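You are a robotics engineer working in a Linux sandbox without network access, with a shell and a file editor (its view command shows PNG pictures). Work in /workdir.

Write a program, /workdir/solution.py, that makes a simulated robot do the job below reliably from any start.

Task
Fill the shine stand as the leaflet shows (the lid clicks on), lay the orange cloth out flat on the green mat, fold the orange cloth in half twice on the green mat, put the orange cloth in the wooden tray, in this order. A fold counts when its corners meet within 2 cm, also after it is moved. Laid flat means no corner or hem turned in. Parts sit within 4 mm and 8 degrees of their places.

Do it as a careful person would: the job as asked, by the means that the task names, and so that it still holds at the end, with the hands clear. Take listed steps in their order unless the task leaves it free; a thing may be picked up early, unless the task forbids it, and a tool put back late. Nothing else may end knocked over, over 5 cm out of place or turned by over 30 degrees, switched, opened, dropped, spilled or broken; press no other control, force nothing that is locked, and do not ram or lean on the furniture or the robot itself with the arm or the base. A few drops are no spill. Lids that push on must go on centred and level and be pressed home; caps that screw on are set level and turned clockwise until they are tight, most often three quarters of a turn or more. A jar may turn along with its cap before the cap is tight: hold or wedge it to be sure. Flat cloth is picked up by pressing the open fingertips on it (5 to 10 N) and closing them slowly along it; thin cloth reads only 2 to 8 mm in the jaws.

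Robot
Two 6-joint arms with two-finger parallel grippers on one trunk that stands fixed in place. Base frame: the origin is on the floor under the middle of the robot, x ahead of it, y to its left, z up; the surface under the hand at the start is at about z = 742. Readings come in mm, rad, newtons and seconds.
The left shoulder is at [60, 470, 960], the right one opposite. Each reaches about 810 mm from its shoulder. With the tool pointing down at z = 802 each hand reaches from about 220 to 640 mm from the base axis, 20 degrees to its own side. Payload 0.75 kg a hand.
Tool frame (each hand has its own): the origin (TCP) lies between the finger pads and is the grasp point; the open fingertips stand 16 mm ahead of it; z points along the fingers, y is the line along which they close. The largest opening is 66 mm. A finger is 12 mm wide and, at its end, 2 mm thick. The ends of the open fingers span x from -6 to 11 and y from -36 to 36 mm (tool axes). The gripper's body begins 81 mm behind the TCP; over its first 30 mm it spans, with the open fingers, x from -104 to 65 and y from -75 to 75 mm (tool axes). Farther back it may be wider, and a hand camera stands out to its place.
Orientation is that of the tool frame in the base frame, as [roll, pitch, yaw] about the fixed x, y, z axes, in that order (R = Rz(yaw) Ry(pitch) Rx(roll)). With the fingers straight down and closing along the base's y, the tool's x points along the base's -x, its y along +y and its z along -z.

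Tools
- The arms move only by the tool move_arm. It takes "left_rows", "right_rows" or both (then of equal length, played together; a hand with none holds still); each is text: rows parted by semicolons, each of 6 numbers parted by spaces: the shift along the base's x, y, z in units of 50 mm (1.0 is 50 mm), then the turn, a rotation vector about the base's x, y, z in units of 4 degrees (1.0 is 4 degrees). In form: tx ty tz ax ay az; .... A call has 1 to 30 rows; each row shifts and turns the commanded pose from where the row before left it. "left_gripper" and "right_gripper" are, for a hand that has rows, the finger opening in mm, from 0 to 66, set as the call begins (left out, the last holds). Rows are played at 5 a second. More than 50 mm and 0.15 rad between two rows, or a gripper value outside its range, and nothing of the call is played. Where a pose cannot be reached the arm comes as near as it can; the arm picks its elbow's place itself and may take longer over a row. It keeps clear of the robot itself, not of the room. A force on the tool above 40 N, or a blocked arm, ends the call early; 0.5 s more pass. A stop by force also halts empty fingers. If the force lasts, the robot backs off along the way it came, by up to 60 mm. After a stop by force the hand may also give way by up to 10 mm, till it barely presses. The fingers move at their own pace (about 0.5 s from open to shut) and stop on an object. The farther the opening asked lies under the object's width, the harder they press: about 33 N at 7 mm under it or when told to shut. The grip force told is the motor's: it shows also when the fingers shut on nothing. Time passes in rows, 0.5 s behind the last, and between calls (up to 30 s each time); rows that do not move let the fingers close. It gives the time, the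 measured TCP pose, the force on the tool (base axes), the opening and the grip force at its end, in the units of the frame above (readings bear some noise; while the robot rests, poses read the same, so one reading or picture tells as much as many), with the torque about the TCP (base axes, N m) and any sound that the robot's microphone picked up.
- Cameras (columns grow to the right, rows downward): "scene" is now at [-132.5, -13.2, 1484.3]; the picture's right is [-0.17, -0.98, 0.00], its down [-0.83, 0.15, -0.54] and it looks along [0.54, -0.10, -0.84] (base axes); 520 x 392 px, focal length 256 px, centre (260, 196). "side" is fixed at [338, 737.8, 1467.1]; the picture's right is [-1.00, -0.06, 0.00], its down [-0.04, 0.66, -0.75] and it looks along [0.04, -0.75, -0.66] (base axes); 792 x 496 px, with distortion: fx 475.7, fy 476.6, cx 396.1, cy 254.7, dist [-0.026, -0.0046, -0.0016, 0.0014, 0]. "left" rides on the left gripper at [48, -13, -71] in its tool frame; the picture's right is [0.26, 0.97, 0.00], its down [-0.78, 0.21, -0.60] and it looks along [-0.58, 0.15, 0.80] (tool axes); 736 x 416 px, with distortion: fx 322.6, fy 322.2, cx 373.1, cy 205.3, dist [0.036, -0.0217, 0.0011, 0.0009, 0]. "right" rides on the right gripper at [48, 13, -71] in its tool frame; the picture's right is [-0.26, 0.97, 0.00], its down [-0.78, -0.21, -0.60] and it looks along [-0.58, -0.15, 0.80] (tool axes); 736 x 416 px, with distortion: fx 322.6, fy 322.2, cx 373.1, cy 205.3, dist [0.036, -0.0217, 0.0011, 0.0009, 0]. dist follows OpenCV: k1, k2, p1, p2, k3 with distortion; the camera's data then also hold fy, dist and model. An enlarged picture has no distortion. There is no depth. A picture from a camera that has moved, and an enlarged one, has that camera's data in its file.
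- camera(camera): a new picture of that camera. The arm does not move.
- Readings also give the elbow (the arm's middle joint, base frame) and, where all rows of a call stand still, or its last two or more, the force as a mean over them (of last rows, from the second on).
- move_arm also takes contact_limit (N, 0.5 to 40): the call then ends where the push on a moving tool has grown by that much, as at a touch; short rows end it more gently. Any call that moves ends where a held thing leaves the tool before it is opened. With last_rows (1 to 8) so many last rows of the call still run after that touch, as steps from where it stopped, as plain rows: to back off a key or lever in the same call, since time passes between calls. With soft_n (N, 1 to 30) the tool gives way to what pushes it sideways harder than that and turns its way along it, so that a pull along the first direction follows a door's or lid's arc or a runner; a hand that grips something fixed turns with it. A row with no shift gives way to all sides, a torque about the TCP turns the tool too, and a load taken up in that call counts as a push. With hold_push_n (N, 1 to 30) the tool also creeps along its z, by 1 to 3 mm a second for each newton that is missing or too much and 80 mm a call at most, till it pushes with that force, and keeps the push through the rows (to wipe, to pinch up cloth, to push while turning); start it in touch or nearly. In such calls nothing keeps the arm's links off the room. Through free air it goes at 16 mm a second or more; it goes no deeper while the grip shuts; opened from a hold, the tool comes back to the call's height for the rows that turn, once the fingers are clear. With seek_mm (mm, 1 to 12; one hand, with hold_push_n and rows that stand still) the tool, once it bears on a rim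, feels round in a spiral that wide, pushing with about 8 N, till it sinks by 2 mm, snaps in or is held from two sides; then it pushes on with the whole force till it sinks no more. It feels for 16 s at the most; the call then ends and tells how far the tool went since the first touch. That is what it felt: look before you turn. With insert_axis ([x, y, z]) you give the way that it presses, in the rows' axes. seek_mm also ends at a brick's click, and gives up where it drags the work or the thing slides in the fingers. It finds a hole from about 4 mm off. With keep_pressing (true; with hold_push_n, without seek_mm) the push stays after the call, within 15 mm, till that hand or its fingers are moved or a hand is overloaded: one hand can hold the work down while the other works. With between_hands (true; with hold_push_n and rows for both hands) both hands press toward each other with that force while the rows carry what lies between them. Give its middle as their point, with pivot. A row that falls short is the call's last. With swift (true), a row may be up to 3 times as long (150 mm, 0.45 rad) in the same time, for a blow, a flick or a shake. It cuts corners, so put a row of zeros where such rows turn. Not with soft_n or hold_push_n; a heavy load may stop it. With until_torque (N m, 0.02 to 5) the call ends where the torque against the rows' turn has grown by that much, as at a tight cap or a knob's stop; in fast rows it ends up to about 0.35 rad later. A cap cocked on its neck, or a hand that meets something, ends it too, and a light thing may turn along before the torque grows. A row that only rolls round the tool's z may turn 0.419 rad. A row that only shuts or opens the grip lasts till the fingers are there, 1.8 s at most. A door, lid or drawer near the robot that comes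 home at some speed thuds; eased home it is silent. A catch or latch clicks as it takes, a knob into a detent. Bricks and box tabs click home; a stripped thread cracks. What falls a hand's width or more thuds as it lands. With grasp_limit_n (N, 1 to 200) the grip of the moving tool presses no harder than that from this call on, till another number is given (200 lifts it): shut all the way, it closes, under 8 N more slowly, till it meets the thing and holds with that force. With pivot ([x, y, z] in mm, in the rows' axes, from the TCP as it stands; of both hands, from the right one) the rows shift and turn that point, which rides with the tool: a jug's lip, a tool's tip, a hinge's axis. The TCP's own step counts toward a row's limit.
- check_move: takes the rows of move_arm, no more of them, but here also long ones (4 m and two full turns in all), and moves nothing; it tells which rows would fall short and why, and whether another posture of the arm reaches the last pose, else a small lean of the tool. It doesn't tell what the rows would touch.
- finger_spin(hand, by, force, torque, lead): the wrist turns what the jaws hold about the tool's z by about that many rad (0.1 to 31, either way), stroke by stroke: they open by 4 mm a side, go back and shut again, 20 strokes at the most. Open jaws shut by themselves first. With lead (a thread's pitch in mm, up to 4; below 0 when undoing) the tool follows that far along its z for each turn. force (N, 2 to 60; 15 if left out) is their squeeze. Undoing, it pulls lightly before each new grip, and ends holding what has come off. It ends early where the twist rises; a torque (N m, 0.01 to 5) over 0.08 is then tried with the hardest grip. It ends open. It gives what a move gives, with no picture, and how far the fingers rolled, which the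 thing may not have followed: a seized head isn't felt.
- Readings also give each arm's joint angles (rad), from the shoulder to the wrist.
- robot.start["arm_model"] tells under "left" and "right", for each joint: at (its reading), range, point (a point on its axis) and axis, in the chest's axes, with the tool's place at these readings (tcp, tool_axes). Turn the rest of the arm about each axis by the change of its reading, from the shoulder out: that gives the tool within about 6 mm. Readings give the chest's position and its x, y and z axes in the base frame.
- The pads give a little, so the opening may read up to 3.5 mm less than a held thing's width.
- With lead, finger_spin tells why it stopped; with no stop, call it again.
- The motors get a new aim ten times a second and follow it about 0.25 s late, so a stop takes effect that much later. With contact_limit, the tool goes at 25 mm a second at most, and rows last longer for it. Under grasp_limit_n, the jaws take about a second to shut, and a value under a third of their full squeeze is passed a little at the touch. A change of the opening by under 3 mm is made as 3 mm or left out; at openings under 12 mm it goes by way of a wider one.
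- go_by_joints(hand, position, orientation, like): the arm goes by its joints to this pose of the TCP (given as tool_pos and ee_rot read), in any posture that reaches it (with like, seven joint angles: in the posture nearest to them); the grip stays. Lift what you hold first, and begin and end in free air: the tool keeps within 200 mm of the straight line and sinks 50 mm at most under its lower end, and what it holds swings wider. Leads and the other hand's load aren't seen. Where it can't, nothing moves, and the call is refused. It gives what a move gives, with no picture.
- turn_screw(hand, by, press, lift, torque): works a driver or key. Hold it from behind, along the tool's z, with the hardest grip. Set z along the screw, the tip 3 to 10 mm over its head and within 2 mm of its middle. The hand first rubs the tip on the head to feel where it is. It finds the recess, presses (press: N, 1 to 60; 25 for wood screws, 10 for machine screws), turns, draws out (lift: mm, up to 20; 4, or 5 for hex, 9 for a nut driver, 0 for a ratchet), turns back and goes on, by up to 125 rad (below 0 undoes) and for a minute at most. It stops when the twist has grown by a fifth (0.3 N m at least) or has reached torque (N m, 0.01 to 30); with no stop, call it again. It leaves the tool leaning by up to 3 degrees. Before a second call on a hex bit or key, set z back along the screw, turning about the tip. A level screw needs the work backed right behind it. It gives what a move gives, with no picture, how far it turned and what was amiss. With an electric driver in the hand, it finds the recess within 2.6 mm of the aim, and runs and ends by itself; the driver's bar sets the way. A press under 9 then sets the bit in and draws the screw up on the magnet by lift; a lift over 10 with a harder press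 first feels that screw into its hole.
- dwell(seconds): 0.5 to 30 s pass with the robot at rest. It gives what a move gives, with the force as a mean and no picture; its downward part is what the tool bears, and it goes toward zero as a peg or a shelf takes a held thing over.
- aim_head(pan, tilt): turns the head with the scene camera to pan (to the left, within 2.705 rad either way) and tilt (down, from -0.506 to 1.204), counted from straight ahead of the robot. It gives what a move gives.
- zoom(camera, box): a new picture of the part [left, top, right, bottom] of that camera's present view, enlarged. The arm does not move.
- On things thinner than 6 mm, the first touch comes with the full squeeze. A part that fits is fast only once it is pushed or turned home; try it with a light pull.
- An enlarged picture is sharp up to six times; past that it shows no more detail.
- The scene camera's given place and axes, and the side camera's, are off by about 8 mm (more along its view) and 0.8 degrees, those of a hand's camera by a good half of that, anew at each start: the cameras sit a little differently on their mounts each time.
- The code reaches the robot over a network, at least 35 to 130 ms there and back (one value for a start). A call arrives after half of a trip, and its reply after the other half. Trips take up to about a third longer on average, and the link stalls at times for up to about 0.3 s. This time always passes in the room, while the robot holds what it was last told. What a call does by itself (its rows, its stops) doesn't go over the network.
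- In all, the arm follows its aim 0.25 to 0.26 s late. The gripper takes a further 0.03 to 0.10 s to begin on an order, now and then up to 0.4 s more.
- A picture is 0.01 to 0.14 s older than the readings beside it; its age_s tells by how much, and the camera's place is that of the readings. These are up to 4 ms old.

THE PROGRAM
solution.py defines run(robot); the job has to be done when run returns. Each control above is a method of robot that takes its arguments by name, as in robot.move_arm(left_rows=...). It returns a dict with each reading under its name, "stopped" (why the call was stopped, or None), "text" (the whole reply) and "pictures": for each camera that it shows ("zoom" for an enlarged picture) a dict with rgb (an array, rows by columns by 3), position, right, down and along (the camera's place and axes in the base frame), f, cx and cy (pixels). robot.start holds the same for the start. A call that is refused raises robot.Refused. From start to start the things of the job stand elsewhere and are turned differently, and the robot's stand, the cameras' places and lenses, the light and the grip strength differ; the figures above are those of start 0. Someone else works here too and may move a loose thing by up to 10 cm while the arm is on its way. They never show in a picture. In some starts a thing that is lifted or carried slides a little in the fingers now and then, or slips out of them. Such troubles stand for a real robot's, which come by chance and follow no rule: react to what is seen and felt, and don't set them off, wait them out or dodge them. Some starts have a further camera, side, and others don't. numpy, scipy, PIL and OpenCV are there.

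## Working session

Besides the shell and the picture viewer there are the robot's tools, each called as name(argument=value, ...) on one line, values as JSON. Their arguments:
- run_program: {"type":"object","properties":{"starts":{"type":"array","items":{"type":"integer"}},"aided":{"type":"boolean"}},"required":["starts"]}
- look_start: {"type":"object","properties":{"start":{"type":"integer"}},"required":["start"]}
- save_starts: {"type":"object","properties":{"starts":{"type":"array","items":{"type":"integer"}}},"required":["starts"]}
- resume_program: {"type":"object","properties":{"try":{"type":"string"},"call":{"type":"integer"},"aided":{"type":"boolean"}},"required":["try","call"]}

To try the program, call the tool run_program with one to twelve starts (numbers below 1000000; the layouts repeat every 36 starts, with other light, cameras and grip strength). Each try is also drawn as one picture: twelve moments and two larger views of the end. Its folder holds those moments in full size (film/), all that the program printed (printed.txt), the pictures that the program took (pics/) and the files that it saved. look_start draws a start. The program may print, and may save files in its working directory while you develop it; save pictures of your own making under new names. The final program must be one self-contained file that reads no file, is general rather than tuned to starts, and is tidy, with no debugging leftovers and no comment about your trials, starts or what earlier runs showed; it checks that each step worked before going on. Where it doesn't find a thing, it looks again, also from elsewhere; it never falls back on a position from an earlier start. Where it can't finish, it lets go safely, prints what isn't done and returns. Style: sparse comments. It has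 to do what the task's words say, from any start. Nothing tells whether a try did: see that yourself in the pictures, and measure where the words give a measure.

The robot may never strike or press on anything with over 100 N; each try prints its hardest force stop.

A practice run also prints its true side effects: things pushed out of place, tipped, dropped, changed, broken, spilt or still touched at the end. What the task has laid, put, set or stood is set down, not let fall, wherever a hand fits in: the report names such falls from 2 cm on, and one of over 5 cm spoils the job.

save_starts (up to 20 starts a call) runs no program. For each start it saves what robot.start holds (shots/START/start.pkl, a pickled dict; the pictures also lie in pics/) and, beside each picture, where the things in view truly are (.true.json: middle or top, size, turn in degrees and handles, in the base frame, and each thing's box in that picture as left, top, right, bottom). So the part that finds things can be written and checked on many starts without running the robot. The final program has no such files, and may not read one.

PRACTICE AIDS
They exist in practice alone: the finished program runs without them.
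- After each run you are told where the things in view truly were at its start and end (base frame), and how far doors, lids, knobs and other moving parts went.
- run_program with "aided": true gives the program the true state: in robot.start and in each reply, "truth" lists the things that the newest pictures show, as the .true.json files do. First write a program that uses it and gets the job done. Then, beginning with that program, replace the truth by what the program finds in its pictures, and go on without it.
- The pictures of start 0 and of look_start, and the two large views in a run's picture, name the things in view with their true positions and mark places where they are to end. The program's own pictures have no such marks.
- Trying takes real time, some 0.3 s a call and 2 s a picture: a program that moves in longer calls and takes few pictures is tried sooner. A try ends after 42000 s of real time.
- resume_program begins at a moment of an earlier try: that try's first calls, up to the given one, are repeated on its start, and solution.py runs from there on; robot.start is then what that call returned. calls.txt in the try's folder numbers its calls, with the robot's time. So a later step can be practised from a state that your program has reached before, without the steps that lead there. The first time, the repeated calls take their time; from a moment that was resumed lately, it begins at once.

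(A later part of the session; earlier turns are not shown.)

```bash
cd /workdir && cp dev/solution_138.py solution.py; for d in runs/142_*; do echo "== $d"; grep "REDO\|SAY\|TROUBLE\|DONE\|RESULT f1\|STOPPED\|^lift\|^gaps" $d/log.txt | cut -c1-110; done
```

```text
== runs/142_start968
lift 40 l 5.3 3.2 0.0 F3 -5 -3 o2.2 r 0.5 0.6 1.3 F0 -1 -3 o2.2
lift 69 l 1.2 0.8 2.9 F1 -1 -2 o2.2 r 1.5 2.9 3.5 F0 0 -3 o2.2
gaps 1 [[-4,1],[-8,-7]]
RESULT f1 xy 8 3d 8 [[5, -3, 2], [-6, -4, 0]]
REDO 0
lift 88 l 0.9 -1.9 -1.3 F2 -1 -2 o2.2 r 2.3 2.0 1.4 F0 1 -4 o2.2
TROUBLE the cloth does not lie flat
== runs/142_start972
lift 40 l 0.3 -3.0 1.1 F1 -2 -3 o2.4 r 1.0 3.0 0.6 F0 1 -3 o2.6
lift 69 l 2.4 -1.9 1.4 F2 -3 -3 o2.4 r 1.3 1.2 2.5 F-1 -1 -3 o2.4
gaps 1 [[-5,0],[14,-17]]
RESULT f1 xy 15 3d 15 [[1, -8, 2], [7, -13, 2]]
REDO 0
lift 89 l -1.0 -3.0 1.7 F2 -1 -3 o2.6 r 1.9 0.7 1.7 F0 0 -2 o6.6
SAY spread both layers came up
lift 104 l -0.5 -3.5 2.2 F2 -3 -3 o2.6 r -0.4 2.4 -0.5 F0 0 -3 o0.0
SAY spread the pinch missed
lift 119 l -0.1 -2.5 2.0 F0 0 -3 o2.4 r -0.9 3.9 0.5 F-2 -1 -3 o5.1
SAY spread both layers came up
lift 134 l -0.4 -2.1 -1.1 F0 0 -3 o2.6 r -0.2 1.6 0.1 F0 1 -3 o4.5
TROUBLE both layers came up
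== runs/142_start973
lift 40 l 1.7 -1.0 0.6 F2 -2 -3 o2.4 r 0.5 1.7 1.0 F3 2 -2 o2.4
lift 67 l 3.9 0.5 0.3 F1 -3 -3 o2.2 r 0.9 2.6 1.8 F-1 0 -4 o2.2
gaps 1 [[-8,2],[6,-16]]
RESULT f1 xy 11 3d 11 [[4, -7, 2], [3, -10, 1]]
REDO 0
lift 87 l -2.5 -1.7 0.6 F0 -1 -3 o2.7 r 0.8 1.1 0.3 F-1 0 -3 o2.2
lift 115 l 3.2 -0.1 -1.0 F0 -1 -4 o2.4 r 1.8 0.9 0.6 F0 -1 -3 o2.2
gaps 1 [[-6,1],[6,-13]]
RESULT f1 xy 13 3d 13 [[8, -9, 2], [6, -6, 2]]
REDO 1
lift 135 l 0.2 -1.3 -0.2 F1 0 -3 o2.2 r -0.3 2.9 1.0 F0 0 -4 o2.0
lift 161 l -2.9 -1.0 -2.4 F0 0 -3 o2.7 r 1.0 2.3 0.4 F-1 0 -3 o2.4
gaps 1 [[-5,1],[-3,-10]]
RESULT f1 xy 14 3d 14 [[-5, -12, 1], [-6, -3, 0]]
DONE
== runs/142_start977
lift 39 l 1.1 1.1 -2.7 F1 -1 -4 o2.3 r 1.7 1.5 2.6 F0 0 -3 o2.3
lift 68 l 1.7 -0.4 1.7 F3 -5 -3 o2.3 r 1.9 -0.7 1.2 F-1 0 -3 o2.3
gaps 1 [[-10,3],[3,-12]]
RESULT f1 xy 11 3d 11 [[8, -6, 2], [3, -7, 0]]
REDO 0
lift 89 l -1.1 0.6 1.2 F0 0 -3 o2.3 r 1.5 0.1 0.8 F0 0 -2 o3.8
SAY spread both layers came up
lift 103 l -0.5 1.0 -0.4 F0 0 -3 o8.3 r 2.5 3.1 1.8 F0 -1 -3 o3.8
SAY spread both layers came up
lift 119 l 3.9 0.1 -0.1 F0 -2 -4 o4.7 r 3.7 2.7 1.4 F0 1 -3 o4.7
SAY spread both layers came up
lift 133 l -2.1 0.8 -0.3 F0 1 -3 o2.0 r 1.8 2.2 2.6 F0 0 -4 o4.1
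TROUBLE both layers came up
== runs/142_start979
lift 40 l 4.7 2.0 -1.4 F0 0 -3 o2.2 r -1.4 3.3 0.1 F0 0 -4 o2.2
lift 69 l 4.0 2.5 -0.9 F0 0 -3 o2.2 r 3.6 3.4 1.4 F0 -1 -4 o2.2
gaps 1 [[-3,1],[-3,-9]]
RESULT f1 xy 13 3d 13 [[12, -4, 2], [-2, -5, 0]]
REDO 0
lift 89 l 1.8 -0.3 -0.9 F1 -2 -3 o2.6 r 2.9 1.3 1.2 F0 1 -3 o2.2
lift 118 l 0.4 0.0 -2.8 F0 0 -4 o2.6 r 4.1 1.7 1.8 F0 -1 -3 o2.2
gaps 1 [[-2,-1],[4,-14]]
RESULT f1 xy 10 3d 16 [[0, -10, -13], [1, -8, 1]]
REDO 1
lift 139 l -2.5 0.3 -2.0 F0 -1 -3 o2.2 r 1.0 2.1 0.0 F-1 0 -3 o2.6
lift 179 l 0.7 3.0 -3.3 F1 0 -3 o2.2 r 2.8 3.1 1.0 F1 0 -4 o2.2
gaps 1 [[-1,1],[1,1]]
TROUBLE the corners of the first fold do not meet
== runs/142_start980
lift 40 l 0.1 0.3 0.3 F5 -5 -3 o2.2 r -0.3 -1.0 -1.2 F0 0 -3 o2.2
lift 70 l 1.1 -0.0 2.6 F0 -1 -3 o2.2 r 1.8 0.0 1.5 F0 0 -3 o2.5
gaps 1 [[-6,2],[2,-16]]
RESULT f1 xy 11 3d 11 [[7, -6, 2], [4, -9, 1]]
REDO 0
lift 92 l 0.5 0.5 0.4 F0 0 -4 o2.8 r 1.6 -0.6 2.1 F0 0 -4 o4.0
SAY spread both layers came up
lift 106 l -1.8 -1.6 -0.1 F1 0 -3 o4.0 r 0.9 2.9 0.7 F1 0 -3 o8.5
SAY spread both layers came up
lift 121 l -4.0 -4.4 2.5 F0 2 -3 o2.5 r 3.6 2.8 2.9 F1 1 -3 o4.5
SAY spread both layers came up
lift 136 l -0.6 -1.9 0.2 F0 0 -3 o3.8 r 1.6 2.1 0.8 F0 0 -3 o4.5
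TROUBLE both layers came up
== runs/142_start981
lift 40 l 0.8 -0.3 3.3 F0 1 -2 o2.3 r 2.5 1.7 1.4 F0 0 -4 o2.3
lift 69 l 0.6 0.9 -1.9 F0 0 -2 o2.3 r 1.3 3.3 1.8 F0 0 -4 o2.3
gaps 1 [[-5,1],[1,-14]]
RESULT f1 xy 9 3d 9 [[6, -4, 2], [1, -8, 1]]
REDO 0
lift 90 l -0.8 -0.2 -0.5 F0 1 -3 o2.3 r 0.7 0.9 3.0 F0 -1 -4 o2.3
lift 120 l 2.7 1.6 -1.8 F0 0 -2 o2.3 r 1.9 4.1 0.5 F0 0 -4 o2.3
gaps 1 [[-2,0],[6,-14]]
RESULT f1 xy 11 3d 11 [[3, -9, 2], [4, -9, 2]]
REDO 1
lift 141 l -1.9 1.1 -2.0 F-1 0 -2 o2.3 r -0.9 3.0 1.9 F-1 -1 -4 o4.3
SAY spread both layers came up
lift 157 l -3.5 -0.5 -1.1 F0 0 -3 o2.7 r 0.6 3.1 1.9 F0 2 -2 o2.7
TROUBLE the cloth does not lie flat
== runs/142_start990
lift 39 l 4.1 2.3 0.1 F1 0 -4 o2.4 r 0.6 0.4 -0.9 F0 -1 -3 o2.4
lift 68 l -1.0 -0.9 -2.2 F1 0 -3 o2.4 r 0.1 2.6 -0.1 F0 0 -2 o2.2
gaps 1 [[-6,2],[5,-15]]
RESULT f1 xy 11 3d 11 [[5, -6, 2], [3, -10, 1]]
REDO 0
lift 88 l -1.5 -0.6 -1.4 F1 0 -3 o2.4 r -0.3 2.1 -1.0 F-1 0 -2 o6.1
SAY spread both layers came up
lift 104 l -0.6 -1.5 1.4 F0 0 -3 o2.4 r 0.3 1.7 -0.1 F-1 -1 -3 o6.6
SAY spread both layers came up
lift 118 l -0.1 -1.0 0.6 F0 1 -4 o2.4 r -0.2 2.0 0.6 F-1 0 -3 o6.5
SAY spread both layers came up
lift 134 l -1.8 -2.4 -0.3 F0 1 -3 o2.6 r 0.8 3.2 1.5 F0 1 -3 o8.3
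TROUBLE both layers came up
```

```bash
cd /workdir; ls; ls src dev | head -100; cmp solution.py dev/solution_138.py && echo same; diff -r src dev/src_138
```

```text
cache
dev
log.txt
pics
runs
shots
solution.py
src
start0
tmp
dev:
__pycache__
a1.py
a2.py
a3.py
a4.py
a5.py
a6.py
a7.py
a8.py
a9.py
ab.py
ab2.py
ab3.py
ab4.py
ab5.py
ab6.py
ab7.py
ac1.py
ad1.py
ad2.py
ad3.py
ad4.py
build.py
carve.py
chk.py
cloth_064.py
cloth_066.py
cloth_069.py
cloth_070.py
cloth_071.py
cloth_072.py
cloth_073.py
cloth_074.py
cloth_076.py
cloth_077.py
cloth_078.py
cloth_079.py
cloth_085.py
cloth_101.py
cloth_d2.py
cloth_flip.py
cloth_m2.py
cloth_pre_tidy.py
clothvis_076.py
colors.py
core_076.py
data.py
daub.py
dauber_fit.py
dry.py
ed.py
edge3d.py
f1b.py
f1c.py
f1check.py
fill019.py
fill024.py
fill_101.py
flatfeat.py
full.py
full_cloth.py
gain.py
gain2.py
grid.py
judge097.py
kin.py
lib0.py
light.py
lint.py
logs.sh
loss.py
mont.py
offcal.py
oldexp
pair_old.py
pat.py
rake.py
reach1.py
reach2.py
rep.py
res_stow.py
show.sh
solution_075.py
solution_098.py
solution_106.py
solution_113.py
solution_119.py
solution_123.py
solution_129.py
solution_138.py
src_098
src_106
src_113
src_119
src_123
src_129
src_138
stages.py
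stub_bush.py
same
Binary files src/__pycache__/calib.cpython-313.pyc and dev/src_138/__pycache__/calib.cpython-313.pyc differ
Binary files src/__pycache__/cloth.cpython-313.pyc and dev/src_138/__pycache__/cloth.cpython-313.pyc differ
Binary files src/__pycache__/clothvis.cpython-313.pyc and dev/src_138/__pycache__/clothvis.cpython-313.pyc differ
Binary files src/__pycache__/core.cpython-313.pyc and dev/src_138/__pycache__/core.cpython-313.pyc differ
Binary files src/__pycache__/devlib.cpython-313.pyc and dev/src_138/__pycache__/devlib.cpython-313.pyc differ
diff -r src/calib.py dev/src_138/calib.py
64,65c64
<         picture = rig.robot.camera(camera="scene")["pictures"]["scene"]
<         rig.head = View(picture, white_balance(picture["rgb"]))
---
>         rig.head = View(rig.robot.camera(camera="scene")["pictures"]["scene"])
135,139c134
<     """A picture from the hand; its first one has to show the mat."""
<     picture = rig.robot.camera(camera=arm.side)["pictures"][arm.side]
<     if arm.gains is None:
<         arm.gains = white_balance(picture["rgb"])
<     view = View(picture, arm.gains).placed(arm.mount(arm.calibration))
---
>     view = View(rig.robot.camera(camera=arm.side)["pictures"][arm.side]).placed(arm.mount(arm.calibration))
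diff -r src/cloth.py dev/src_138/cloth.py
295c295
<         if max(norm(gaps).max() - 28, -16 - gaps[int(slant > 0), 0]) > self.leeway or not shape.is_folded_once():
---
>         if max(norm(gaps).max() - 24, -16 - gaps[int(slant > 0), 0]) > self.leeway or not shape.is_folded_once():
diff -r src/clothvis.py dev/src_138/clothvis.py
10c10
< def unclipped(view):
---
> def unclipped(rgb):
12c12
<     red, green, blue = np.moveaxis(view.rgb + 8.0, -1, 0)
---
>     red, green, blue = np.moveaxis(rgb + 8.0, -1, 0)
14,15c14
<     clipped = np.clip((blur(view.rgb[..., 0], 0.8) / view.gains[0] - 240) / 8, 0, 1)
<     return np.dstack([view.rgb[..., 0] + likely * clipped, view.rgb[..., 1:]])
---
>     return np.dstack([rgb[..., 0] + likely * np.clip((blur(rgb[..., 0], 0.8) - 240) / 8, 0, 1), rgb[..., 1:]])
18,19c17,18
< def chroma(view):
<     logs = np.log(blur(unclipped(view), 0.8) + 8)
---
> def chroma(rgb):
>     logs = np.log(blur(unclipped(rgb), 0.8) + 8)
27,28c26,27
<     tint = chroma(view)
<     red, light = tint[..., 0], blur(unclipped(view)[..., 0], 0.8)
---
>     tint = chroma(view.rgb)
>     red, light = tint[..., 0], blur(unclipped(view.rgb)[..., 0], 0.8)
119c118
<         scale, light = self.view.scale(self.centre), blur(unclipped(self.view)[..., 0], 0.7)
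---
>         scale, light = self.view.scale(self.centre), blur(unclipped(self.view.rgb)[..., 0], 0.7)
140c139
<         return self.creases(14) < 17 and np.abs(self.sides() - [CLOTH_WIDTH + 6, CLOTH_LENGTH / 2] * 2).max() < 23
---
>         return self.creases(14) < 17 and np.abs(self.sides() - [CLOTH_WIDTH + 6, CLOTH_LENGTH / 2 + 3] * 2).max() < 19
150c149
<         red = sample(chroma(view), view.project(points))[..., 0] * [[1], [-1]]
---
>         red = sample(chroma(view.rgb), view.project(points))[..., 0] * [[1], [-1]]
201c200
<     like = (chroma(view) > 0.72 * np.median(chroma(earlier.view)[earlier.mask], 0)).all(2)
---
>     like = (chroma(view.rgb) > 0.72 * np.median(chroma(earlier.view.rgb)[earlier.mask], 0)).all(2)
diff -r src/core.py dev/src_138/core.py
137,139d136
< MAT_TINT = np.array([0.607, 1.0, 0.819])  # the mat's red, green and blue in a picture without a cast
< 
< 
143,145c140,141
<     def __init__(self, picture, gains=(1, 1, 1)):
<         self.gains = gains
<         self.rgb = picture["rgb"] * np.float32(gains)
---
>     def __init__(self, picture):
>         self.rgb = picture["rgb"]
234,240d229
< def white_balance(rgb):
<     """The gains that give the greenest part of a picture the mat's own tint."""
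<     green = blur(greenness(rgb), 2)
<     colour = np.median(rgb[green > np.percentile(green, 99.5) - 0.05], 0) + 8
<     return np.clip(MAT_TINT * colour[1] / colour, 0.65, 1.5)
< 
< 
281c270
<         self.calibration, self.gains = np.zeros(15), None
---
>         self.calibration = np.zeros(15)
542,543c531
<         picture = self.robot.zoom(camera="scene", box=box)["pictures"]["zoom"]
<         return View(picture, self.head.gains).placed(self.head.pose)
---
>         return View(self.robot.zoom(camera="scene", box=box)["pictures"]["zoom"]).placed(self.head.pose)
diff -r src/devlib.py dev/src_138/devlib.py
148d147
< Arm.gains=None; View.gains=(1,1,1)
```

```bash
cd /workdir; wc -l src/*.py solution.py; cat src/cloth.py
```

```text
   233 src/calib.py
    67 src/clear.py
   568 src/cloth.py
   205 src/clothvis.py
   543 src/core.py
   148 src/devlib.py
   524 src/fill.py
    36 src/main.py
    44 src/pair.py
   216 src/things.py
  2327 solution.py
  4911 total
from devlib import *
from calib import *
from clothvis import *
from things import *
from pair import *

# ---------------------------------------------------------------- handling the cloth

BITE, INSET = 36.0, 16.0  # how much cloth a pinch takes up, and how far from a corner it is made
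HALF_FOLDED = np.array([148, 88, 0])  # half the sides of the cloth when it is folded once
HOLDING, PLEAT, TWO_LAYERS = 0.8, 1.7, 2.05  # least jaw readings with cloth between the fingers
SCOOP = 42.0  # the least slope at which the hand clears the mat
SKEW = 20.0  # degrees by which the left hand points past a fold, to keep its body off the stand
END_INSET = 32.0  # how far from the cloth's end the left hand takes the first fold
P = {}  # DEV


class Mishap(Trouble):
    """Something that a new attempt may put right."""


class Miss(Mishap):
    """A mishap that leaves the cloth's folds as they were."""


def hem_frame(a, b):
    """The frame between two points, with a on its +y side."""
    return Pose(at_height((a + b) / 2, MAT_Z), rot_z(heading(a - b) - np.pi / 2))


def touching(arm, tip, yaw):
    axes = arm.easy_tool(tip + FINGERTIP[2] * UP, yaw).R
    return Pose(tip - axes @ FINGERTIP + 6 * abs(axes[2, 0]) * UP, axes)


def scooping(frame, spot, roll=0.0, opening=0.0, slope=SCOOP, yaw=0.0):
    """The hand pointing along the frame's y and down, with its lower fingertip at spot."""
    roll, slope, yaw = np.radians([roll, slope, yaw])
    axes = frame.R @ rot_z(yaw) @ rot([-np.pi / 2 - slope, 0, 0]) @ rot_z(np.pi + roll)
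    return Pose(frame.apply(spot) - axes @ (FINGERTIP - [0, np.sign(axes[2, 1]) * opening / 2, 0]), axes)


class Hem:
    """An edge of the cloth between the two hands; the x of its frames points into the cloth."""

    def __init__(self, rig, span):
        self.rig, self.span = rig, span
        self.loose = 0.0  # how much more than usual of the cloth hangs past the fingers

    def at(self, frame, x, z, roll=0.0, wider=0.0):
        half = (self.span + wider) / 2
        return hands_at(self.rig.arms, frame, [[x, half, z], [x, -half, z]], np.radians(roll))

    def go(self, *stations, **options):
        go(self.rig, *stations, **options)

    def carry(self, frame, *places, **options):
        carry(self.rig, *(self.at(frame, *place) for place in places), **options)

    def release(self, frame):
        self.carry(frame, (28, 16.5, 35), step=8)
        self.go(self.at(frame, 28, 16.5, 35), grip=44)
        self.go({arm: arm.aim.shifted(-35 * arm.aim.R[:, 2]) for arm in self.rig.arms}, step=12)
        self.leave(frame, 40)

    def leave(self, frame, x):
        self.go(self.at(frame, x, 70), self.at(frame, x, 150, wider=40), step=25)
        self.rig.park()


def go(rig, *stations, **options):
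    for arm, pose in (place for station in stations for place in station.items()):
        if clearance(pose, rig.obstacles, hand_points(40)) < -3:
            raise Mishap("something is in the way of the %s hand" % arm.side)
        if not arm.reaches(pose, 1):
            raise Mishap("the %s hand does not reach that far" % arm.side)
    if not rig.move({arm: [station[arm] for station in stations] for arm in stations[0]}, **options):
        raise Mishap("a move was cut short")


def carry(rig, *stations, **options):
    go(rig, *stations, **options)
    if min(arm.opening for arm in stations[0]) < HOLDING:
        raise Mishap("the cloth slipped out of the fingers")


def raised(station, height):
    return {arm: arm.eased(pose.shifted(height * UP), 9) for arm, pose in station.items()}


def drag(rig, stations, force):
    """Draws the pressing fingertips along and takes them clear; how far the cloth got is for the eyes to tell."""
    with suppress(Mishap):
        go(rig, *stations, push=-force * UP, rest=1)
    end = {arm: arm.aim for arm in stations[0]}
    go(rig, raised(end, 20), raised(end, 120), step=20)
    rig.park()


def let_go(rig):
    """Lowers any cloth that is held, opens the hands and takes them clear."""
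    holding = [arm for arm in rig.arms if HOLDING < arm.opening < 13]
    if holding:
        room = min(arm.aim.apply(hand_points(40))[:, 2].min() for arm in holding) - MAT_Z
        rig.move({arm: [arm.eased(arm.aim.shifted(min(26 - room, 0) * UP))] for arm in holding}, step=15)
        rig.move({arm: [arm.aim] for arm in holding}, grip=40)
    for arm in rig.arms:
        if arm.aim.p[2] < MAT_Z + 160:
            back = arm.aim.shifted(-40 * arm.aim.R[:, 2])
            rig.move({arm: [arm.eased(back), arm.eased(back.shifted(100 * UP))]}, step=15)
    rig.park()


class Folding:
    def __init__(self, rig, mat):
        self.rig, self.mat = rig, mat
        self.left, self.right = rig.arms
        # Where the cloth lies for its second fold: within reach of both hands.
        self.crosswise = Pose([max(524, mat.p[0] - 60), mat.p[1] + 10 + 0.15 * (mat.p[0] - 495), MAT_Z])
        self.tray = None
        self.round, self.leeway = 0, 0.0  # the leeway is for small flaws that outlast turning the cloth over
        self.overhang = 0.0  # of the first fold's upper right corner, which hides the lower one

    def see(self, point=None, radius=330, height=2):
        return see_cloth(self.rig, self.mat, point, radius, height)

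    def press(self, shape, station, force):
        """Sets the fingertips on the cloth, unless it has been moved."""
        rig = self.rig
        go(rig, raised(station, 16))
        rig.settle(raised(station, 14), 1.5, 3)
        if shape and not shape.still_in(rig.head_view(shape.centre, 260), self.mat):
            raise Miss("the cloth was moved")
        go(rig, station, step=5, free=False)
        go(rig, station, rows=2, push=-force * UP)

    def pinch(self, shape, station):
        self.press(shape, station, 7)
        go(self.rig, station, rows=2, push=-7 * UP, grip=0, grasp_limit_n=200)
        st(self.rig, 'shut', *station)  # DEV
        try:
            carry(self.rig, raised(station, 33), step=15)
        except Mishap:
            raise Miss("the pinch missed")
        finally: st(self.rig, 'lift', *station)  # DEV

    def scoop(self, arm, fold, slope, depth, back=0):
        """Slips a finger under the pinned cloth's fold and grips its faces; the fold's y points into the cloth."""
        rig = self.rig

        def at(x, y, z):
            return {arm: scooping(fold, [x, y, z], 180 * (arm is self.left), 26, slope, SKEW * (arm is self.left))}

        go(rig, at(0, -10, 12), grip=26)
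        rig.settle(at(0, -10, 9), 1.5, 2)
        go(rig, at(0, -7, 1.5), rows=2, free=False)
        self.dev(arm.side[0] + '0', fold, arm)  # DEV
        # Moving to and fro, the finger slides under the fold instead of pushing it along.
        strokes = [*zip((12, -12) * 4 + (0,), np.linspace(-4, depth, 9)), (0, depth), (0, depth - back)]
        go(rig, *(at(x, y, 1.5 + max(y, 0) / 20) for x, y in strokes), step=12, rest=1, free=False)
        self.dev(arm.side[0] + '1', fold, arm); snap(rig, 'h' + arm.side[0], fold.p, 90)  # DEV
        go(rig, {arm: arm.aim}, rows=2, grip=0, grasp_limit_n=200, free=False)
        self.dev(arm.side[0] + '2', fold, arm); snap(rig, 'g' + arm.side[0], fold.p, 90); st(rig, 'shut', arm)  # DEV
        if arm.opening < HOLDING:
            raise Miss("the fold was not caught")

    def attempt(self, step, shape):
        for _ in range(3):
            try:
                return step(shape)
            except Miss as miss:
                print("Trying again:", miss)
                log('SAY', step.__name__, miss)  # DEV
                let_go(self.rig)
                shape = self.see()
        return step(shape)

    def take_corners(self, shape):
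        """Pinches the two corners of the nearest short hem."""
        corners = [corner for corner in shape.corners if corner.angle < 2.2 and corner.bluntness < 8]
        pairs = [(a, b) for a in corners for b in corners if 230 < (b.index - a.index) % len(shape.edge) < 335
                 and norm(a.p - b.p) > 170 and unit(a.p - b.p)[1] > 0.35]
        if not pairs:
            raise Miss("no two corners of the cloth are in sight")
        pair = min(pairs, key=lambda pair: pair[0].p[0] + pair[1].p[0] - pair[0].p[1] + pair[1].p[1])
        grips = {}
        for arm, corner, side in zip(self.rig.arms, pair, (1, -1)):
            frame = Pose(corner.p, rot_z(corner.inward + side * np.pi / 4))
            twist = wrap(frame.yaw) + side * np.pi / 2 - arm.outward(corner.p)
            grips[arm] = max((hand_at(arm, frame @ Pose([BITE / 2 - 2, -side * INSET, 0], rot_z(turn)), 1.5 * UP, side)
                              for turn in np.clip(twist + np.arange(5) * 0.15, -2.9, 2.9) - twist),
                             key=lambda grip: min(clearance(grip, self.rig.obstacles, hand_points(40)), 12))
        go(self.rig, raised(grips, 110), grip=BITE + 4)
        self.pinch(shape, grips)
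        return hem_frame(pair[0].p, pair[1].p), Hem(self.rig, CLOTH_WIDTH - 2 * INSET - 4)

    def over_hem(self, shape, x, opening):
        """Brings the hands over the near corners, x from the hem; returns the hem's frame and the hem."""
        left, right = (corner.p for corner in shape.extremes()[:2])
        frame, hem = hem_frame(left, right), Hem(self.rig, norm(left - right) - 2 * INSET)
        hem.go(hem.at(frame, x, 150, wider=60), hem.at(frame, x, 70, wider=10), grip=opening)
        return frame, hem

    def take_hem(self, shape):
        """Pinches two corners; of a cloth that has been folded the upper ones, with all fingers on that layer."""
        if not (self.round and shape.is_doubled()):
            return self.take_corners(shape)
        if np.diff(shape.box()[1]) < 0:
            shape = self.turn_back(shape)
        frame, hem = self.over_hem(shape, 29, BITE + 4)
        frame, hem.span = frame @ Pose([0, -4, 0]), hem.span - 8
        self.pinch(shape, hem.at(frame, 29, 3))
        if max(arm.opening for arm in self.rig.arms) > 3.1:
            raise Miss("both layers came up")
        hem.loose = 12.0
        return frame, hem

    def spread(self, shape):
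        """Lifts the cloth by two corners and lays it down from the far end."""
        mat = self.mat
        _, hem = self.take_hem(shape)
        # The farther the mat is from the left shoulder, the more the cloth is turned and shifted toward that.
        shoulder = self.left.shoulder + self.left.calibration[12:]
        remote, utmost = np.clip((norm((mat.p - shoulder)[:2]) - [720, 800]) / [70, 15], 0, 1)
        frame = mat @ Pose([max(-217 + 17 * remote - 4 * utmost, 250 - mat.p[0]), -8, 0], rot_z(0.13 * remote))
        start = frame @ Pose([0, 12 - 8 * remote + 12 * utmost, 0])
        aside = start.local(shoulder) - [0, hem.span / 2, 0]
        far = min(425 - 10 * remote, mat.p[0] + 205 - frame.p[0], aside[0] + np.sqrt(790 ** 2 - aside[1] ** 2))
        outermost = Pose([far, hem.span / 2, 0])
        start = start @ outermost.turned(0.07 * utmost) @ outermost.inverse()
        log('far', far)  # DEV
        hem.carry(start, (170, 200), (230, 352), (far, 348), step=30, rest=7)
        # The hands are on their way back when the hanging hem lands, so that it trails and cannot tuck under.
        hem.go(hem.at(start, min(far - 60, 340), 288), hem.at(frame, 100, 70), step=25)
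        hem.carry(frame, (62 + hem.loose, 40, 35), step=18)
        hem.release(frame @ Pose([10 + hem.loose, 0, 0]))
        return self.see()

    def smooth(self, shape):
        """Stretches the creases out of the near corners by opening the fingers on them."""
        frame, hem = self.over_hem(shape, 21, 31)
        self.press(shape, hem.at(frame, 21, 1.5), 6)
        hem.go(hem.at(frame, 18, 1.5), rows=2, push=-6 * UP, grip=42)
        hem.leave(frame, 18)
        return self.see()

    def flatten(self, shape):
        for _ in range(2):
            if shape.area > 0.92 * CLOTH_WIDTH * CLOTH_LENGTH:
                shape = self.smooth(shape)
                if shape.is_flat(self.leeway):
                    return shape
        raise Mishap("the cloth does not lie flat")

    def lay_free_hem(self, frame, hem):
        """Lifts the cloth and lays its hanging half down in front; returns where that hem lies."""
        hem.span -= 5
        hem.carry(frame, (110, 170), (130, 300), (120, 352), step=30)
        place = Pose([max(360, self.mat.p[0] - 140), min(-60, self.mat.p[1] + 40), MAT_Z], self.mat.R)
        hang, half = CLOTH_LENGTH - BITE, CLOTH_LENGTH / 2
        hem.carry(place, (-85, hang + 40), step=30, rest=5)
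        # The hanging hem is brushed along the mat, so that it cannot tuck under.
        hem.carry(place, (-85, hang + 24), (33, hang - 25), (half + 8, hang - half + 12), step=25, rest=2)
        return place

    def turn_over(self, shape):
        """Opens the cloth out so that its other hem comes to lie in front."""
        frame, hem = self.take_hem(shape)
        place = self.lay_free_hem(Pose(frame.p, self.mat.R), hem)
        hem.carry(place, (130, 90), (92, 22), step=18)
        hem.go(hem.at(place, 92, 22), grip=44)
        hem.leave(place, 92)
        return self.see()

    def fold_once(self, shape):
        """Lifts the near hem, lays the far one down in front, and brings the near one back onto it."""
        if not shape.is_flat(self.leeway):
            shape = self.flatten(shape)
        frame, hem = self.over_hem(shape, BITE / 2 - 2, BITE + 4)
        self.pinch(shape, hem.at(frame, BITE / 2 - 2, 1.5))
        if min(arm.opening for arm in self.rig.arms) < PLEAT:
            raise Miss("only the very hem was caught")
        place = self.lay_free_hem(frame, hem)
        laid = self.see(place.p, 200)
        ends = [laid.corner_toward(place, (-1, side)).p for side in (1, -1)]
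        note(self, 'lay1', laid, place, ends)  # DEV
        slant = shape.slant()
        frame = hem_frame(*ends) @ (Pose([-2.3, -9.7, 0], rot_z(0.034)) if slant > 0 else Pose([-4, 1, 0]))
        hem.carry(frame, (120, 108), (79, 76, 17), (50, 44, 35), step=18)
        hem.release(frame)
        shape = self.see(place.apply([60, 0, 0]), 210, 4)
        gaps = np.subtract([corner.p for corner in shape.extremes()[:2]], ends) @ frame.R
        log('gaps', slant, I(gaps[:, :2]))  # DEV
        self.overhang = np.clip(2.5 - gaps[1, 0], -2.5, 14)
        if max(norm(gaps).max() - 28, -16 - gaps[int(slant > 0), 0]) > self.leeway or not shape.is_folded_once():
            note(self, 'bad1', shape, self.mat)  # DEV
            raise Mishap("the corners of the first fold do not meet")
        return shape

    def swing(self, shape, start, goal):
        """Slides the folded cloth from pose to pose under two fingertips; its hems are on their -y side."""
        rig = self.rig
        # Far from its shoulder, the left wrist would straighten out.
< truncated lines 317-328 >
...ess(shape, on(0), 6)
        drag(rig, [on(part) for part in np.linspace(0, 1, 25)[1:]], 6)
        turned = self.see(goal.p, 230, 3)
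        box, sides = turned.box()
        if sides.argmax() != np.abs(goal.R[:, 0]).argmax() or abs(box.yaw) > 0.25:
            raise Mishap("the cloth did not turn")
        return turned

    def turn(self, shape):
        """Turns the folded cloth till its hems lie to the right."""
        left, right = (corner.p for corner in shape.extremes()[:2])
        return self.swing(shape, Pose(left, rot_z(heading(right - left))) @ Pose(HALF_FOLDED), self.crosswise)

    def turn_back(self, shape):
        goal = Pose([self.mat.p[0] - 70, min(-60, self.mat.p[1] + 50), MAT_Z], rot_z(-np.pi / 2))
        return self.swing(shape, shape.box()[0], goal)

    def dev(self, name, frame, arm=None):  # DEV
        arm = arm or self.right; view = hand_view(self.rig, arm); cv2.imwrite('v_%s.png' % name, view.rgb[..., ::-1]); keep(name, view, frame, true_corners(self), arm.pose)  # DEV
        log('TR', name, I(frame.local(true_corners(self))), 'tip', I(frame.local(arm.pose.apply(FINGERTIP))), 'lag', I(arm.aim.twist_to(arm.pose)[:3]), 'F', I(arm.force), [round(a.opening, 1) for a in self.rig.arms])  # DEV

    def pinching(self, frame, spot, tilt, roll=0.0):
        skew, roll, tilt = np.radians([SKEW, roll, tilt])
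        return hand_at(self.left, frame @ Pose(spot, rot_z(skew)), np.zeros(3), 0, roll, tilt)

    def take_end(self, shape):
        """Lifts the near end by its fold, slips a finger under it and follows the edge to the corners."""
        rig, left, right = self.rig, self.left, self.right
        spine, near, far, _ = (corner.p for corner in shape.extremes())
        laid = Pose(near, rot_z(heading(far - near)))
        x = laid.local(spine)[0] + END_INSET
        fold = Pose(shape.edge_at(laid, x), laid.R @ rot_z(np.pi))
        span = laid.local(fold.p)[1] - 19
        pin = {right: scooping(laid, [x, span - 40, 3], slope=44)}
        if not rig.jump_near(right, scooping(laid, [x, 60, 90], slope=38), True):
            raise Miss("the wrist did not turn")
        go(rig, {left: self.pinching(laid, [x, span, 120], 25), **raised(pin, 50)}, grip={left: 26, right: 0})
        self.press(shape, pin, 8)
        self.scoop(left, fold, np.interp(norm((fold.p - left.shoulder)[:2]), [660, 700], [56, 50]), 21, 9)
        span += 7
        carry(rig, {left: self.pinching(laid, [x, span - 16, 24], 40)}, step=8)
        self.dev('t0', laid)  # DEV
        go(rig, raised(pin, 15), {right: scooping(laid, [x, 55, 33], slope=44)}, step=12)
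        top = laid.apply([x, span - 12, 52])
        carry(rig, {left: self.pinching(laid, laid.local(top), 42, 6)}, step=5)
        corner = Pose(self.see(near + [0, 50, 0], 130).corner_toward(laid, (-1, -1)).p, laid.R)
        x, y, _ = corner.local(top)
        snap(rig, 'up', near + [0, 50, 0], 130); log('TR up', I(corner.local(true_corners(self))), 'span', round(y), I(laid.local(corner.p)))  # DEV
        return (corner, y + 24, *self.trace(corner, x, y + 24))

    def trace(self, corner, held_x, span):
        """Follows the lifted edge to its corners and grips them; returns how far they stand out of the grip."""
        rig, left, right = self.rig, self.left, self.right
        x, y = 0.7 * (held_x - END_INSET), span - 44

        def tracing(x, y, z, yaw=-66, slope=38, roll=50):
            return scooping(corner, [x, y, z], roll, 66, slope, yaw)

        go(rig, {right: tracing(-14, 10, 40, -45, 34, 5)}, {right: tracing(x - 20, y - 16, 22)}, grip=66, step=15)
        rig.settle({right: tracing(x - 16, y, 8)}, 2, 2)
        go(rig, {right: tracing(x + 32, y - 6, 8)}, step=8)
        self.dev('t1', corner); snap(rig, 'in', corner.p + [0, 70, 0], 130)  # DEV
        last = (28, 29, 6)
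        go(rig, {left: self.pinching(corner, [held_x, span - 14, 44], 30, -5),
                 right: tracing(38, 34, 7, -55, 36, 0)}, step=5)
        self.dev('t2', corner)  # DEV
        go(rig, {left: self.pinching(corner, [held_x, span - 10, 34], 24, -12),
                 right: tracing(*last, 0, 40, 0)}, rows=12)
        self.dev('t3', corner)  # DEV
        go(rig, {right: scooping(corner, last, 0, 34, 40)}, rows=2, grip=0, grasp_limit_n=200)
        if right.opening < HOLDING:
            raise Miss("the corners were not caught")
        held = self.see(corner.p, 110, 21)
        ray = held.view.pose.p - at_height(held.corner_toward(corner, (-1, -1)).p, MAT_Z + 21)
        eye, ray = right.pose.local(held.view.pose.p), ray @ right.pose.R
        aside, _, deep = (eye - ray * eye[1] / ray[1] - FINGERTIP) * [1, 1, -1]
        true = (right.pose.local(true_corners(self))[[0, 3]] - FINGERTIP) * [1, 1, -1]  # DEV
        log('TR held', I([aside, deep]), I(true), round(right.opening, 1)); note(self, 'held', held, corner)  # DEV
        if right.opening < TWO_LAYERS or aside + deep > 75 or deep < 4:
            raise Mishap("the corners did not come up together")
        return min(aside, 5 + 0.72 * aside), min(deep, 38)

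    def fold_again(self, shape):
        """Turns the near half over onto the far one, like a page."""
        rig, left, right = self.rig, self.left, self.right
        if norm(shape.centre - self.crosswise.p) > 30:
            shape = self.swing(shape, shape.box()[0], self.crosswise)
        corner, span, aside, deep = self.take_end(shape)

        def both(frame, x, z, roll, spine=None):
            edge = rot_y(np.radians(roll))[:, 0]
            ahead = np.clip(frame.local(spine.p)[0] - 26, -30, 35) if spine else 0
            spot = 9 * edge + [x + ahead, span - deep - 10 * edge[0] ** 2, z]
            # The left wrist cannot roll as far as the right one.
            slope = np.interp(roll, [0, 30, 55, 90, 126, 144, 162, 172], [62, 41, 28, 20, 37, 53, 65, 70])
            angles = 180 - min(roll, 45 + roll / 2), 0, slope, 180 + SKEW * (roll == 0)
            return {left: left.unwound(left.eased(scooping(frame, spot, *angles), 13)),
                    right: scooping(frame, [x, 0, z], roll, 0, SCOOP - 31 * edge[2] ** 2)}

        # The right wrist can roll right over only once it is bent forward again.
        lifted = both(corner @ Pose([0, 24, 0]), 20, 50, 0)
        lifted[right] = lifted[right].shifted(10 * corner.R[:, 1])
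        carry(rig, {**lifted, right: right.straightened(lifted[right], -0.2)}, rows=12, free=False)
        if not rig.jump(right, right.straightened(lifted[right], 0.2)):
            raise Mishap("the wrist did not turn")
        snap(rig, 'sw1', corner.p + [0, 70, 0], 130); st(rig, 'sw1'); log('TR sw1', I(corner.local(true_corners(self))))  # DEV
        carry(rig, lifted, rows=12, free=False)
        start = Pose([max(self.mat.p[0] - 260, 264), corner.p[1] + 20, MAT_Z], corner.R)
        carry(rig, both(start, 55, 80, 30), both(start, 0, 105, 55), step=12, rest=1)
        laid = self.see(start.apply([170, 60, 0]), 170, 3)
        goal, spine = (Pose(far_corner(laid.edge, corner, side), corner.R) for side in (-1, 1))
        note(self, 'apex', laid, goal); g0, s0 = goal, spine  # DEV
        offset, radius = Pose([-15 - 0.4 * aside, 18 + 0.3 * deep + 0.9 * self.overhang, 0]), 150 - aside
        arc = [(-radius * (1 + 0.96 * np.cos(angle)), 0.88 * radius * np.sin(angle) + 8, np.degrees(angle))
               for angle in np.linspace(0.4, 0.9, 6) * np.pi]
        carry(rig, *(both(goal @ offset, *point, spine) for point in arc), step=15, rest=2)
        # The lower half is drawn along a little.
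        goal = corner_under_hand(rig, right, self.mat, goal @ Pose([-19, -6, 0]))
        spine = corner_under_hand(rig, left, self.mat, spine @ Pose([4, -4, 0]))
        log('TR drift', I(g0.local(goal.p)[:2]), I(g0.local([s0.p, spine.p])[:, :2])); snap(rig, 'lowh', goal.apply([-60, 70, 0]), 150); log('TR low', I(goal.local(true_corners(self)))); self.place = goal  # DEV
        place = goal @ offset
        carry(rig, both(place, -3, 20, 172, spine), step=8)
        go(rig, {left: left.aim}, grip=22)
        way_out = -24 * left.aim.R[:, 2], [-20, 14, 110]
        go(rig, *({left: left.unwound(left.aim.shifted(shift))} for shift in way_out), step=12)
        rig.park(left)
        rig.settle({right: scooping(place, [0, 0, 14], 175)}, 1.0, 3)
        self.dev('set', goal)  # DEV
        go(rig, {right: scooping(place, [0, 0, 14], 175, 14)}, grip=14)
        go(rig, {right: scooping(place, [0, -deep - 16, 16], 175, 14)}, step=6)
        self.dev('out', goal)  # DEV
        go(rig, {right: right.aim.shifted(110 * UP)})
        rig.park()
        shape = self.see(goal.apply([-75, 85, 0]), 170, 6)
        log('is_folded2', I(shape.box()[1]), round(shape.area / shape.box()[1].prod(), 2), int(shape.creases(25)), int(shape.creases(35)), I(goal.local(shape.extremes()[2].p)))  # DEV
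        if not shape.is_folded_twice():
            note(self, 'bad2', shape, self.mat)  # DEV
            raise Trouble("the corners of the second fold do not meet")
        return shape

    def pat(self, shape):
        """Presses the four corners down onto each other."""
        frame = Pose(shape.extremes()[2].p, shape.box()[0].R @ rot_z(0.75 * np.pi))
        station = {self.right: hand_at(self.right, frame, [30, 0, 5], -1)}
        go(self.rig, raised(station, 110), raised(station, 26), grip=34)
        self.press(shape, station, 8)
        go(self.rig, raised(station, 20), raised(station, 110), step=15)
        self.rig.park()
        return self.see(shape.centre, 170, 6)

    def fold(self):
        """Lays the cloth flat and folds it twice, starting afresh where a step goes wrong."""
        steps = [self.spread, self.flatten, self.fold_once, self.turn, self.fold_again, self.pat]
        step = None
        for round_ in range(5):
            if round_ < P.get('round', 0): continue  # DEV
            self.round, self.leeway = round_, 6.0 * (round_ >= 2)
            try:
                shape = self.see()
                if step in steps[-2:] and shape.is_folded_twice():
                    return
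                # Turned over twice, the cloth has had each hem hanging free, and lies on the same face again.
                for step in [self.turn_over] * 2 * (round_ in (2, 4)) + steps:
                    if P.get('fail') == step.__name__: P['fail'] = None; raise Mishap('forced')  # DEV
                    shape = self.attempt(step, shape)
                    report(self, step.__name__, shape)  # DEV
                return
            except Mishap as mishap:
                print("Laying the cloth out again:", mishap)
                log('SAY', step.__name__, mishap)  # DEV
                let_go(self.rig)
        raise Trouble("the cloth could not be folded neatly")

    def find_tray(self):
        """Where the tray stands now; its frame is turned least from the base's axes."""
        middle = self.mat.apply([0, -350, 0])
        for view, radius in zip(outlooks(self.rig, middle, 260), (260, 420, 420)):
            fits = [TRAY.refine([view], self.tray)] if self.tray else []
            pose, support = max(fits + [TRAY.search(view, middle, (radius, radius))], key=lambda fit: fit[1])
            log('tray', round(support, 2), pose and self.mat.local(pose.p))  # DEV
            if support > TRAY.enough:
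                self.tray = pose
                return Pose(at_height(pose.p, MAT_Z), rot_z(wrap(pose.yaw, np.pi / 2)))
        raise Mishap("the wooden tray was not found")

    def slide(self, shape, start, goal):
        """Slides the folded cloth from pose to pose under the open fingers."""
        rig, right = self.rig, self.right

        def on(part):
            return {right: hand_at(right, start.moved(part * start.twist_to(goal)), [-10, 0, 5], -1)}

        go(rig, raised(on(0), 120), grip=60)
        self.press(shape, on(0), 7)
        drag(rig, [on(part) for part in np.linspace(0, 1, 21)[1:]], 7)

    def face_tray(self, shape):
        """Turns the folded cloth till its last fold faces the tray."""
        tray = self.find_tray()
        x = np.clip(tray.p[0], 410, max(460, self.mat.p[0] - 90))
        goal = Pose([x, min(-45, self.mat.p[1] + 120), MAT_Z], self.mat.R @ rot_z(np.pi / 2))
        box, sides = shape.box()
        self.slide(shape, box.turned(np.pi / 2 * (sides[0] > sides[1])), goal)
        turned = self.see(goal.p, 170, 6)
        box, sides = turned.box()
        if sides[0] < sides[1] or not -0.55 < box.yaw < 0.35:
            raise Miss("the cloth did not turn")
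        return turned

    def stow(self, shape):
        """Pins the folded cloth, slips a finger under its last fold, and draws it into the tray by that."""
        rig, left, right = self.rig, self.left, self.right
        tray, box = self.find_tray(), shape.box()[0]
        spine = Pose(shape.edge_at(box.turned(np.pi), 0), box.R)

        def at(frame, y, z, slope, opening=0.0):
            return {right: scooping(frame, [0, y, z], 0, opening, slope)}

        pin = {left: touching(left, spine.apply([0, 64, 6]), left.outward(spine.p) + 1.2)}
        go(rig, {**raised(pin, 110), **at(spine, -30, 110, 50, 26)}, grip={left: 0, right: 26})
        self.press(shape, pin, 8)
        self.scoop(right, spine, 38, 19)
        go(rig, raised(pin, 20), raised(pin, 120), step=20)
        rig.park(left)
        carry(rig, at(spine, 10, 30, 45), at(tray, 160, 50, 55), step=12)
        tray = self.find_tray()
        carry(rig, at(tray, 80, 50, 60), at(tray, 0, 36, 68), step=12)
        snap(rig, 'h2', tray.apply([0, 80, 0]), 150); log('TR tow', spread(true_corners(self), 2), I(tray.local(true_corners(self))))  # DEV
        carry(rig, at(tray, -42, 20, 74), at(tray, -50, 9, 75), step=8)
        go(rig, at(tray, -62, 9, 75, 22), grip=22)
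        go(rig, at(tray, -74, 32, 82, 22), at(tray, -60, 130, 90), step=15)
        rig.park()
        return tray

    def put_away(self):
        for _ in range(3):
            try:
                shape = self.attempt(self.face_tray, self.see(None, 280, 6))
                report(self, 'face', shape)  # DEV
                tray = self.attempt(self.stow, shape)
            except Mishap as mishap:
                print("Trying again:", mishap)
                log('SAY stow', mishap)  # DEV
                let_go(self.rig)
                continue
            for _ in range(3):
                stowed = see_cloth_in_tray(self.rig, tray, shape)
                if stowed is None or box_distance(tray.local(stowed.centre), TRAY.half, 0) > -45:
                    break
                report(self, 'stow', stowed); log('in tray', round(box_distance(tray.local(stowed.edge), TRAY.half, 0).max()), I(stowed.box()[1]))  # DEV
                if box_distance(tray.local(stowed.edge), TRAY.half, 0).max() < -2:
                    return
                self.slide(None, *(Pose(p + 6 * UP, tray.R @ rot_z(np.pi / 2)) for p in (stowed.centre, tray.p)))
        raise Trouble("the cloth does not lie in the tray")
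```

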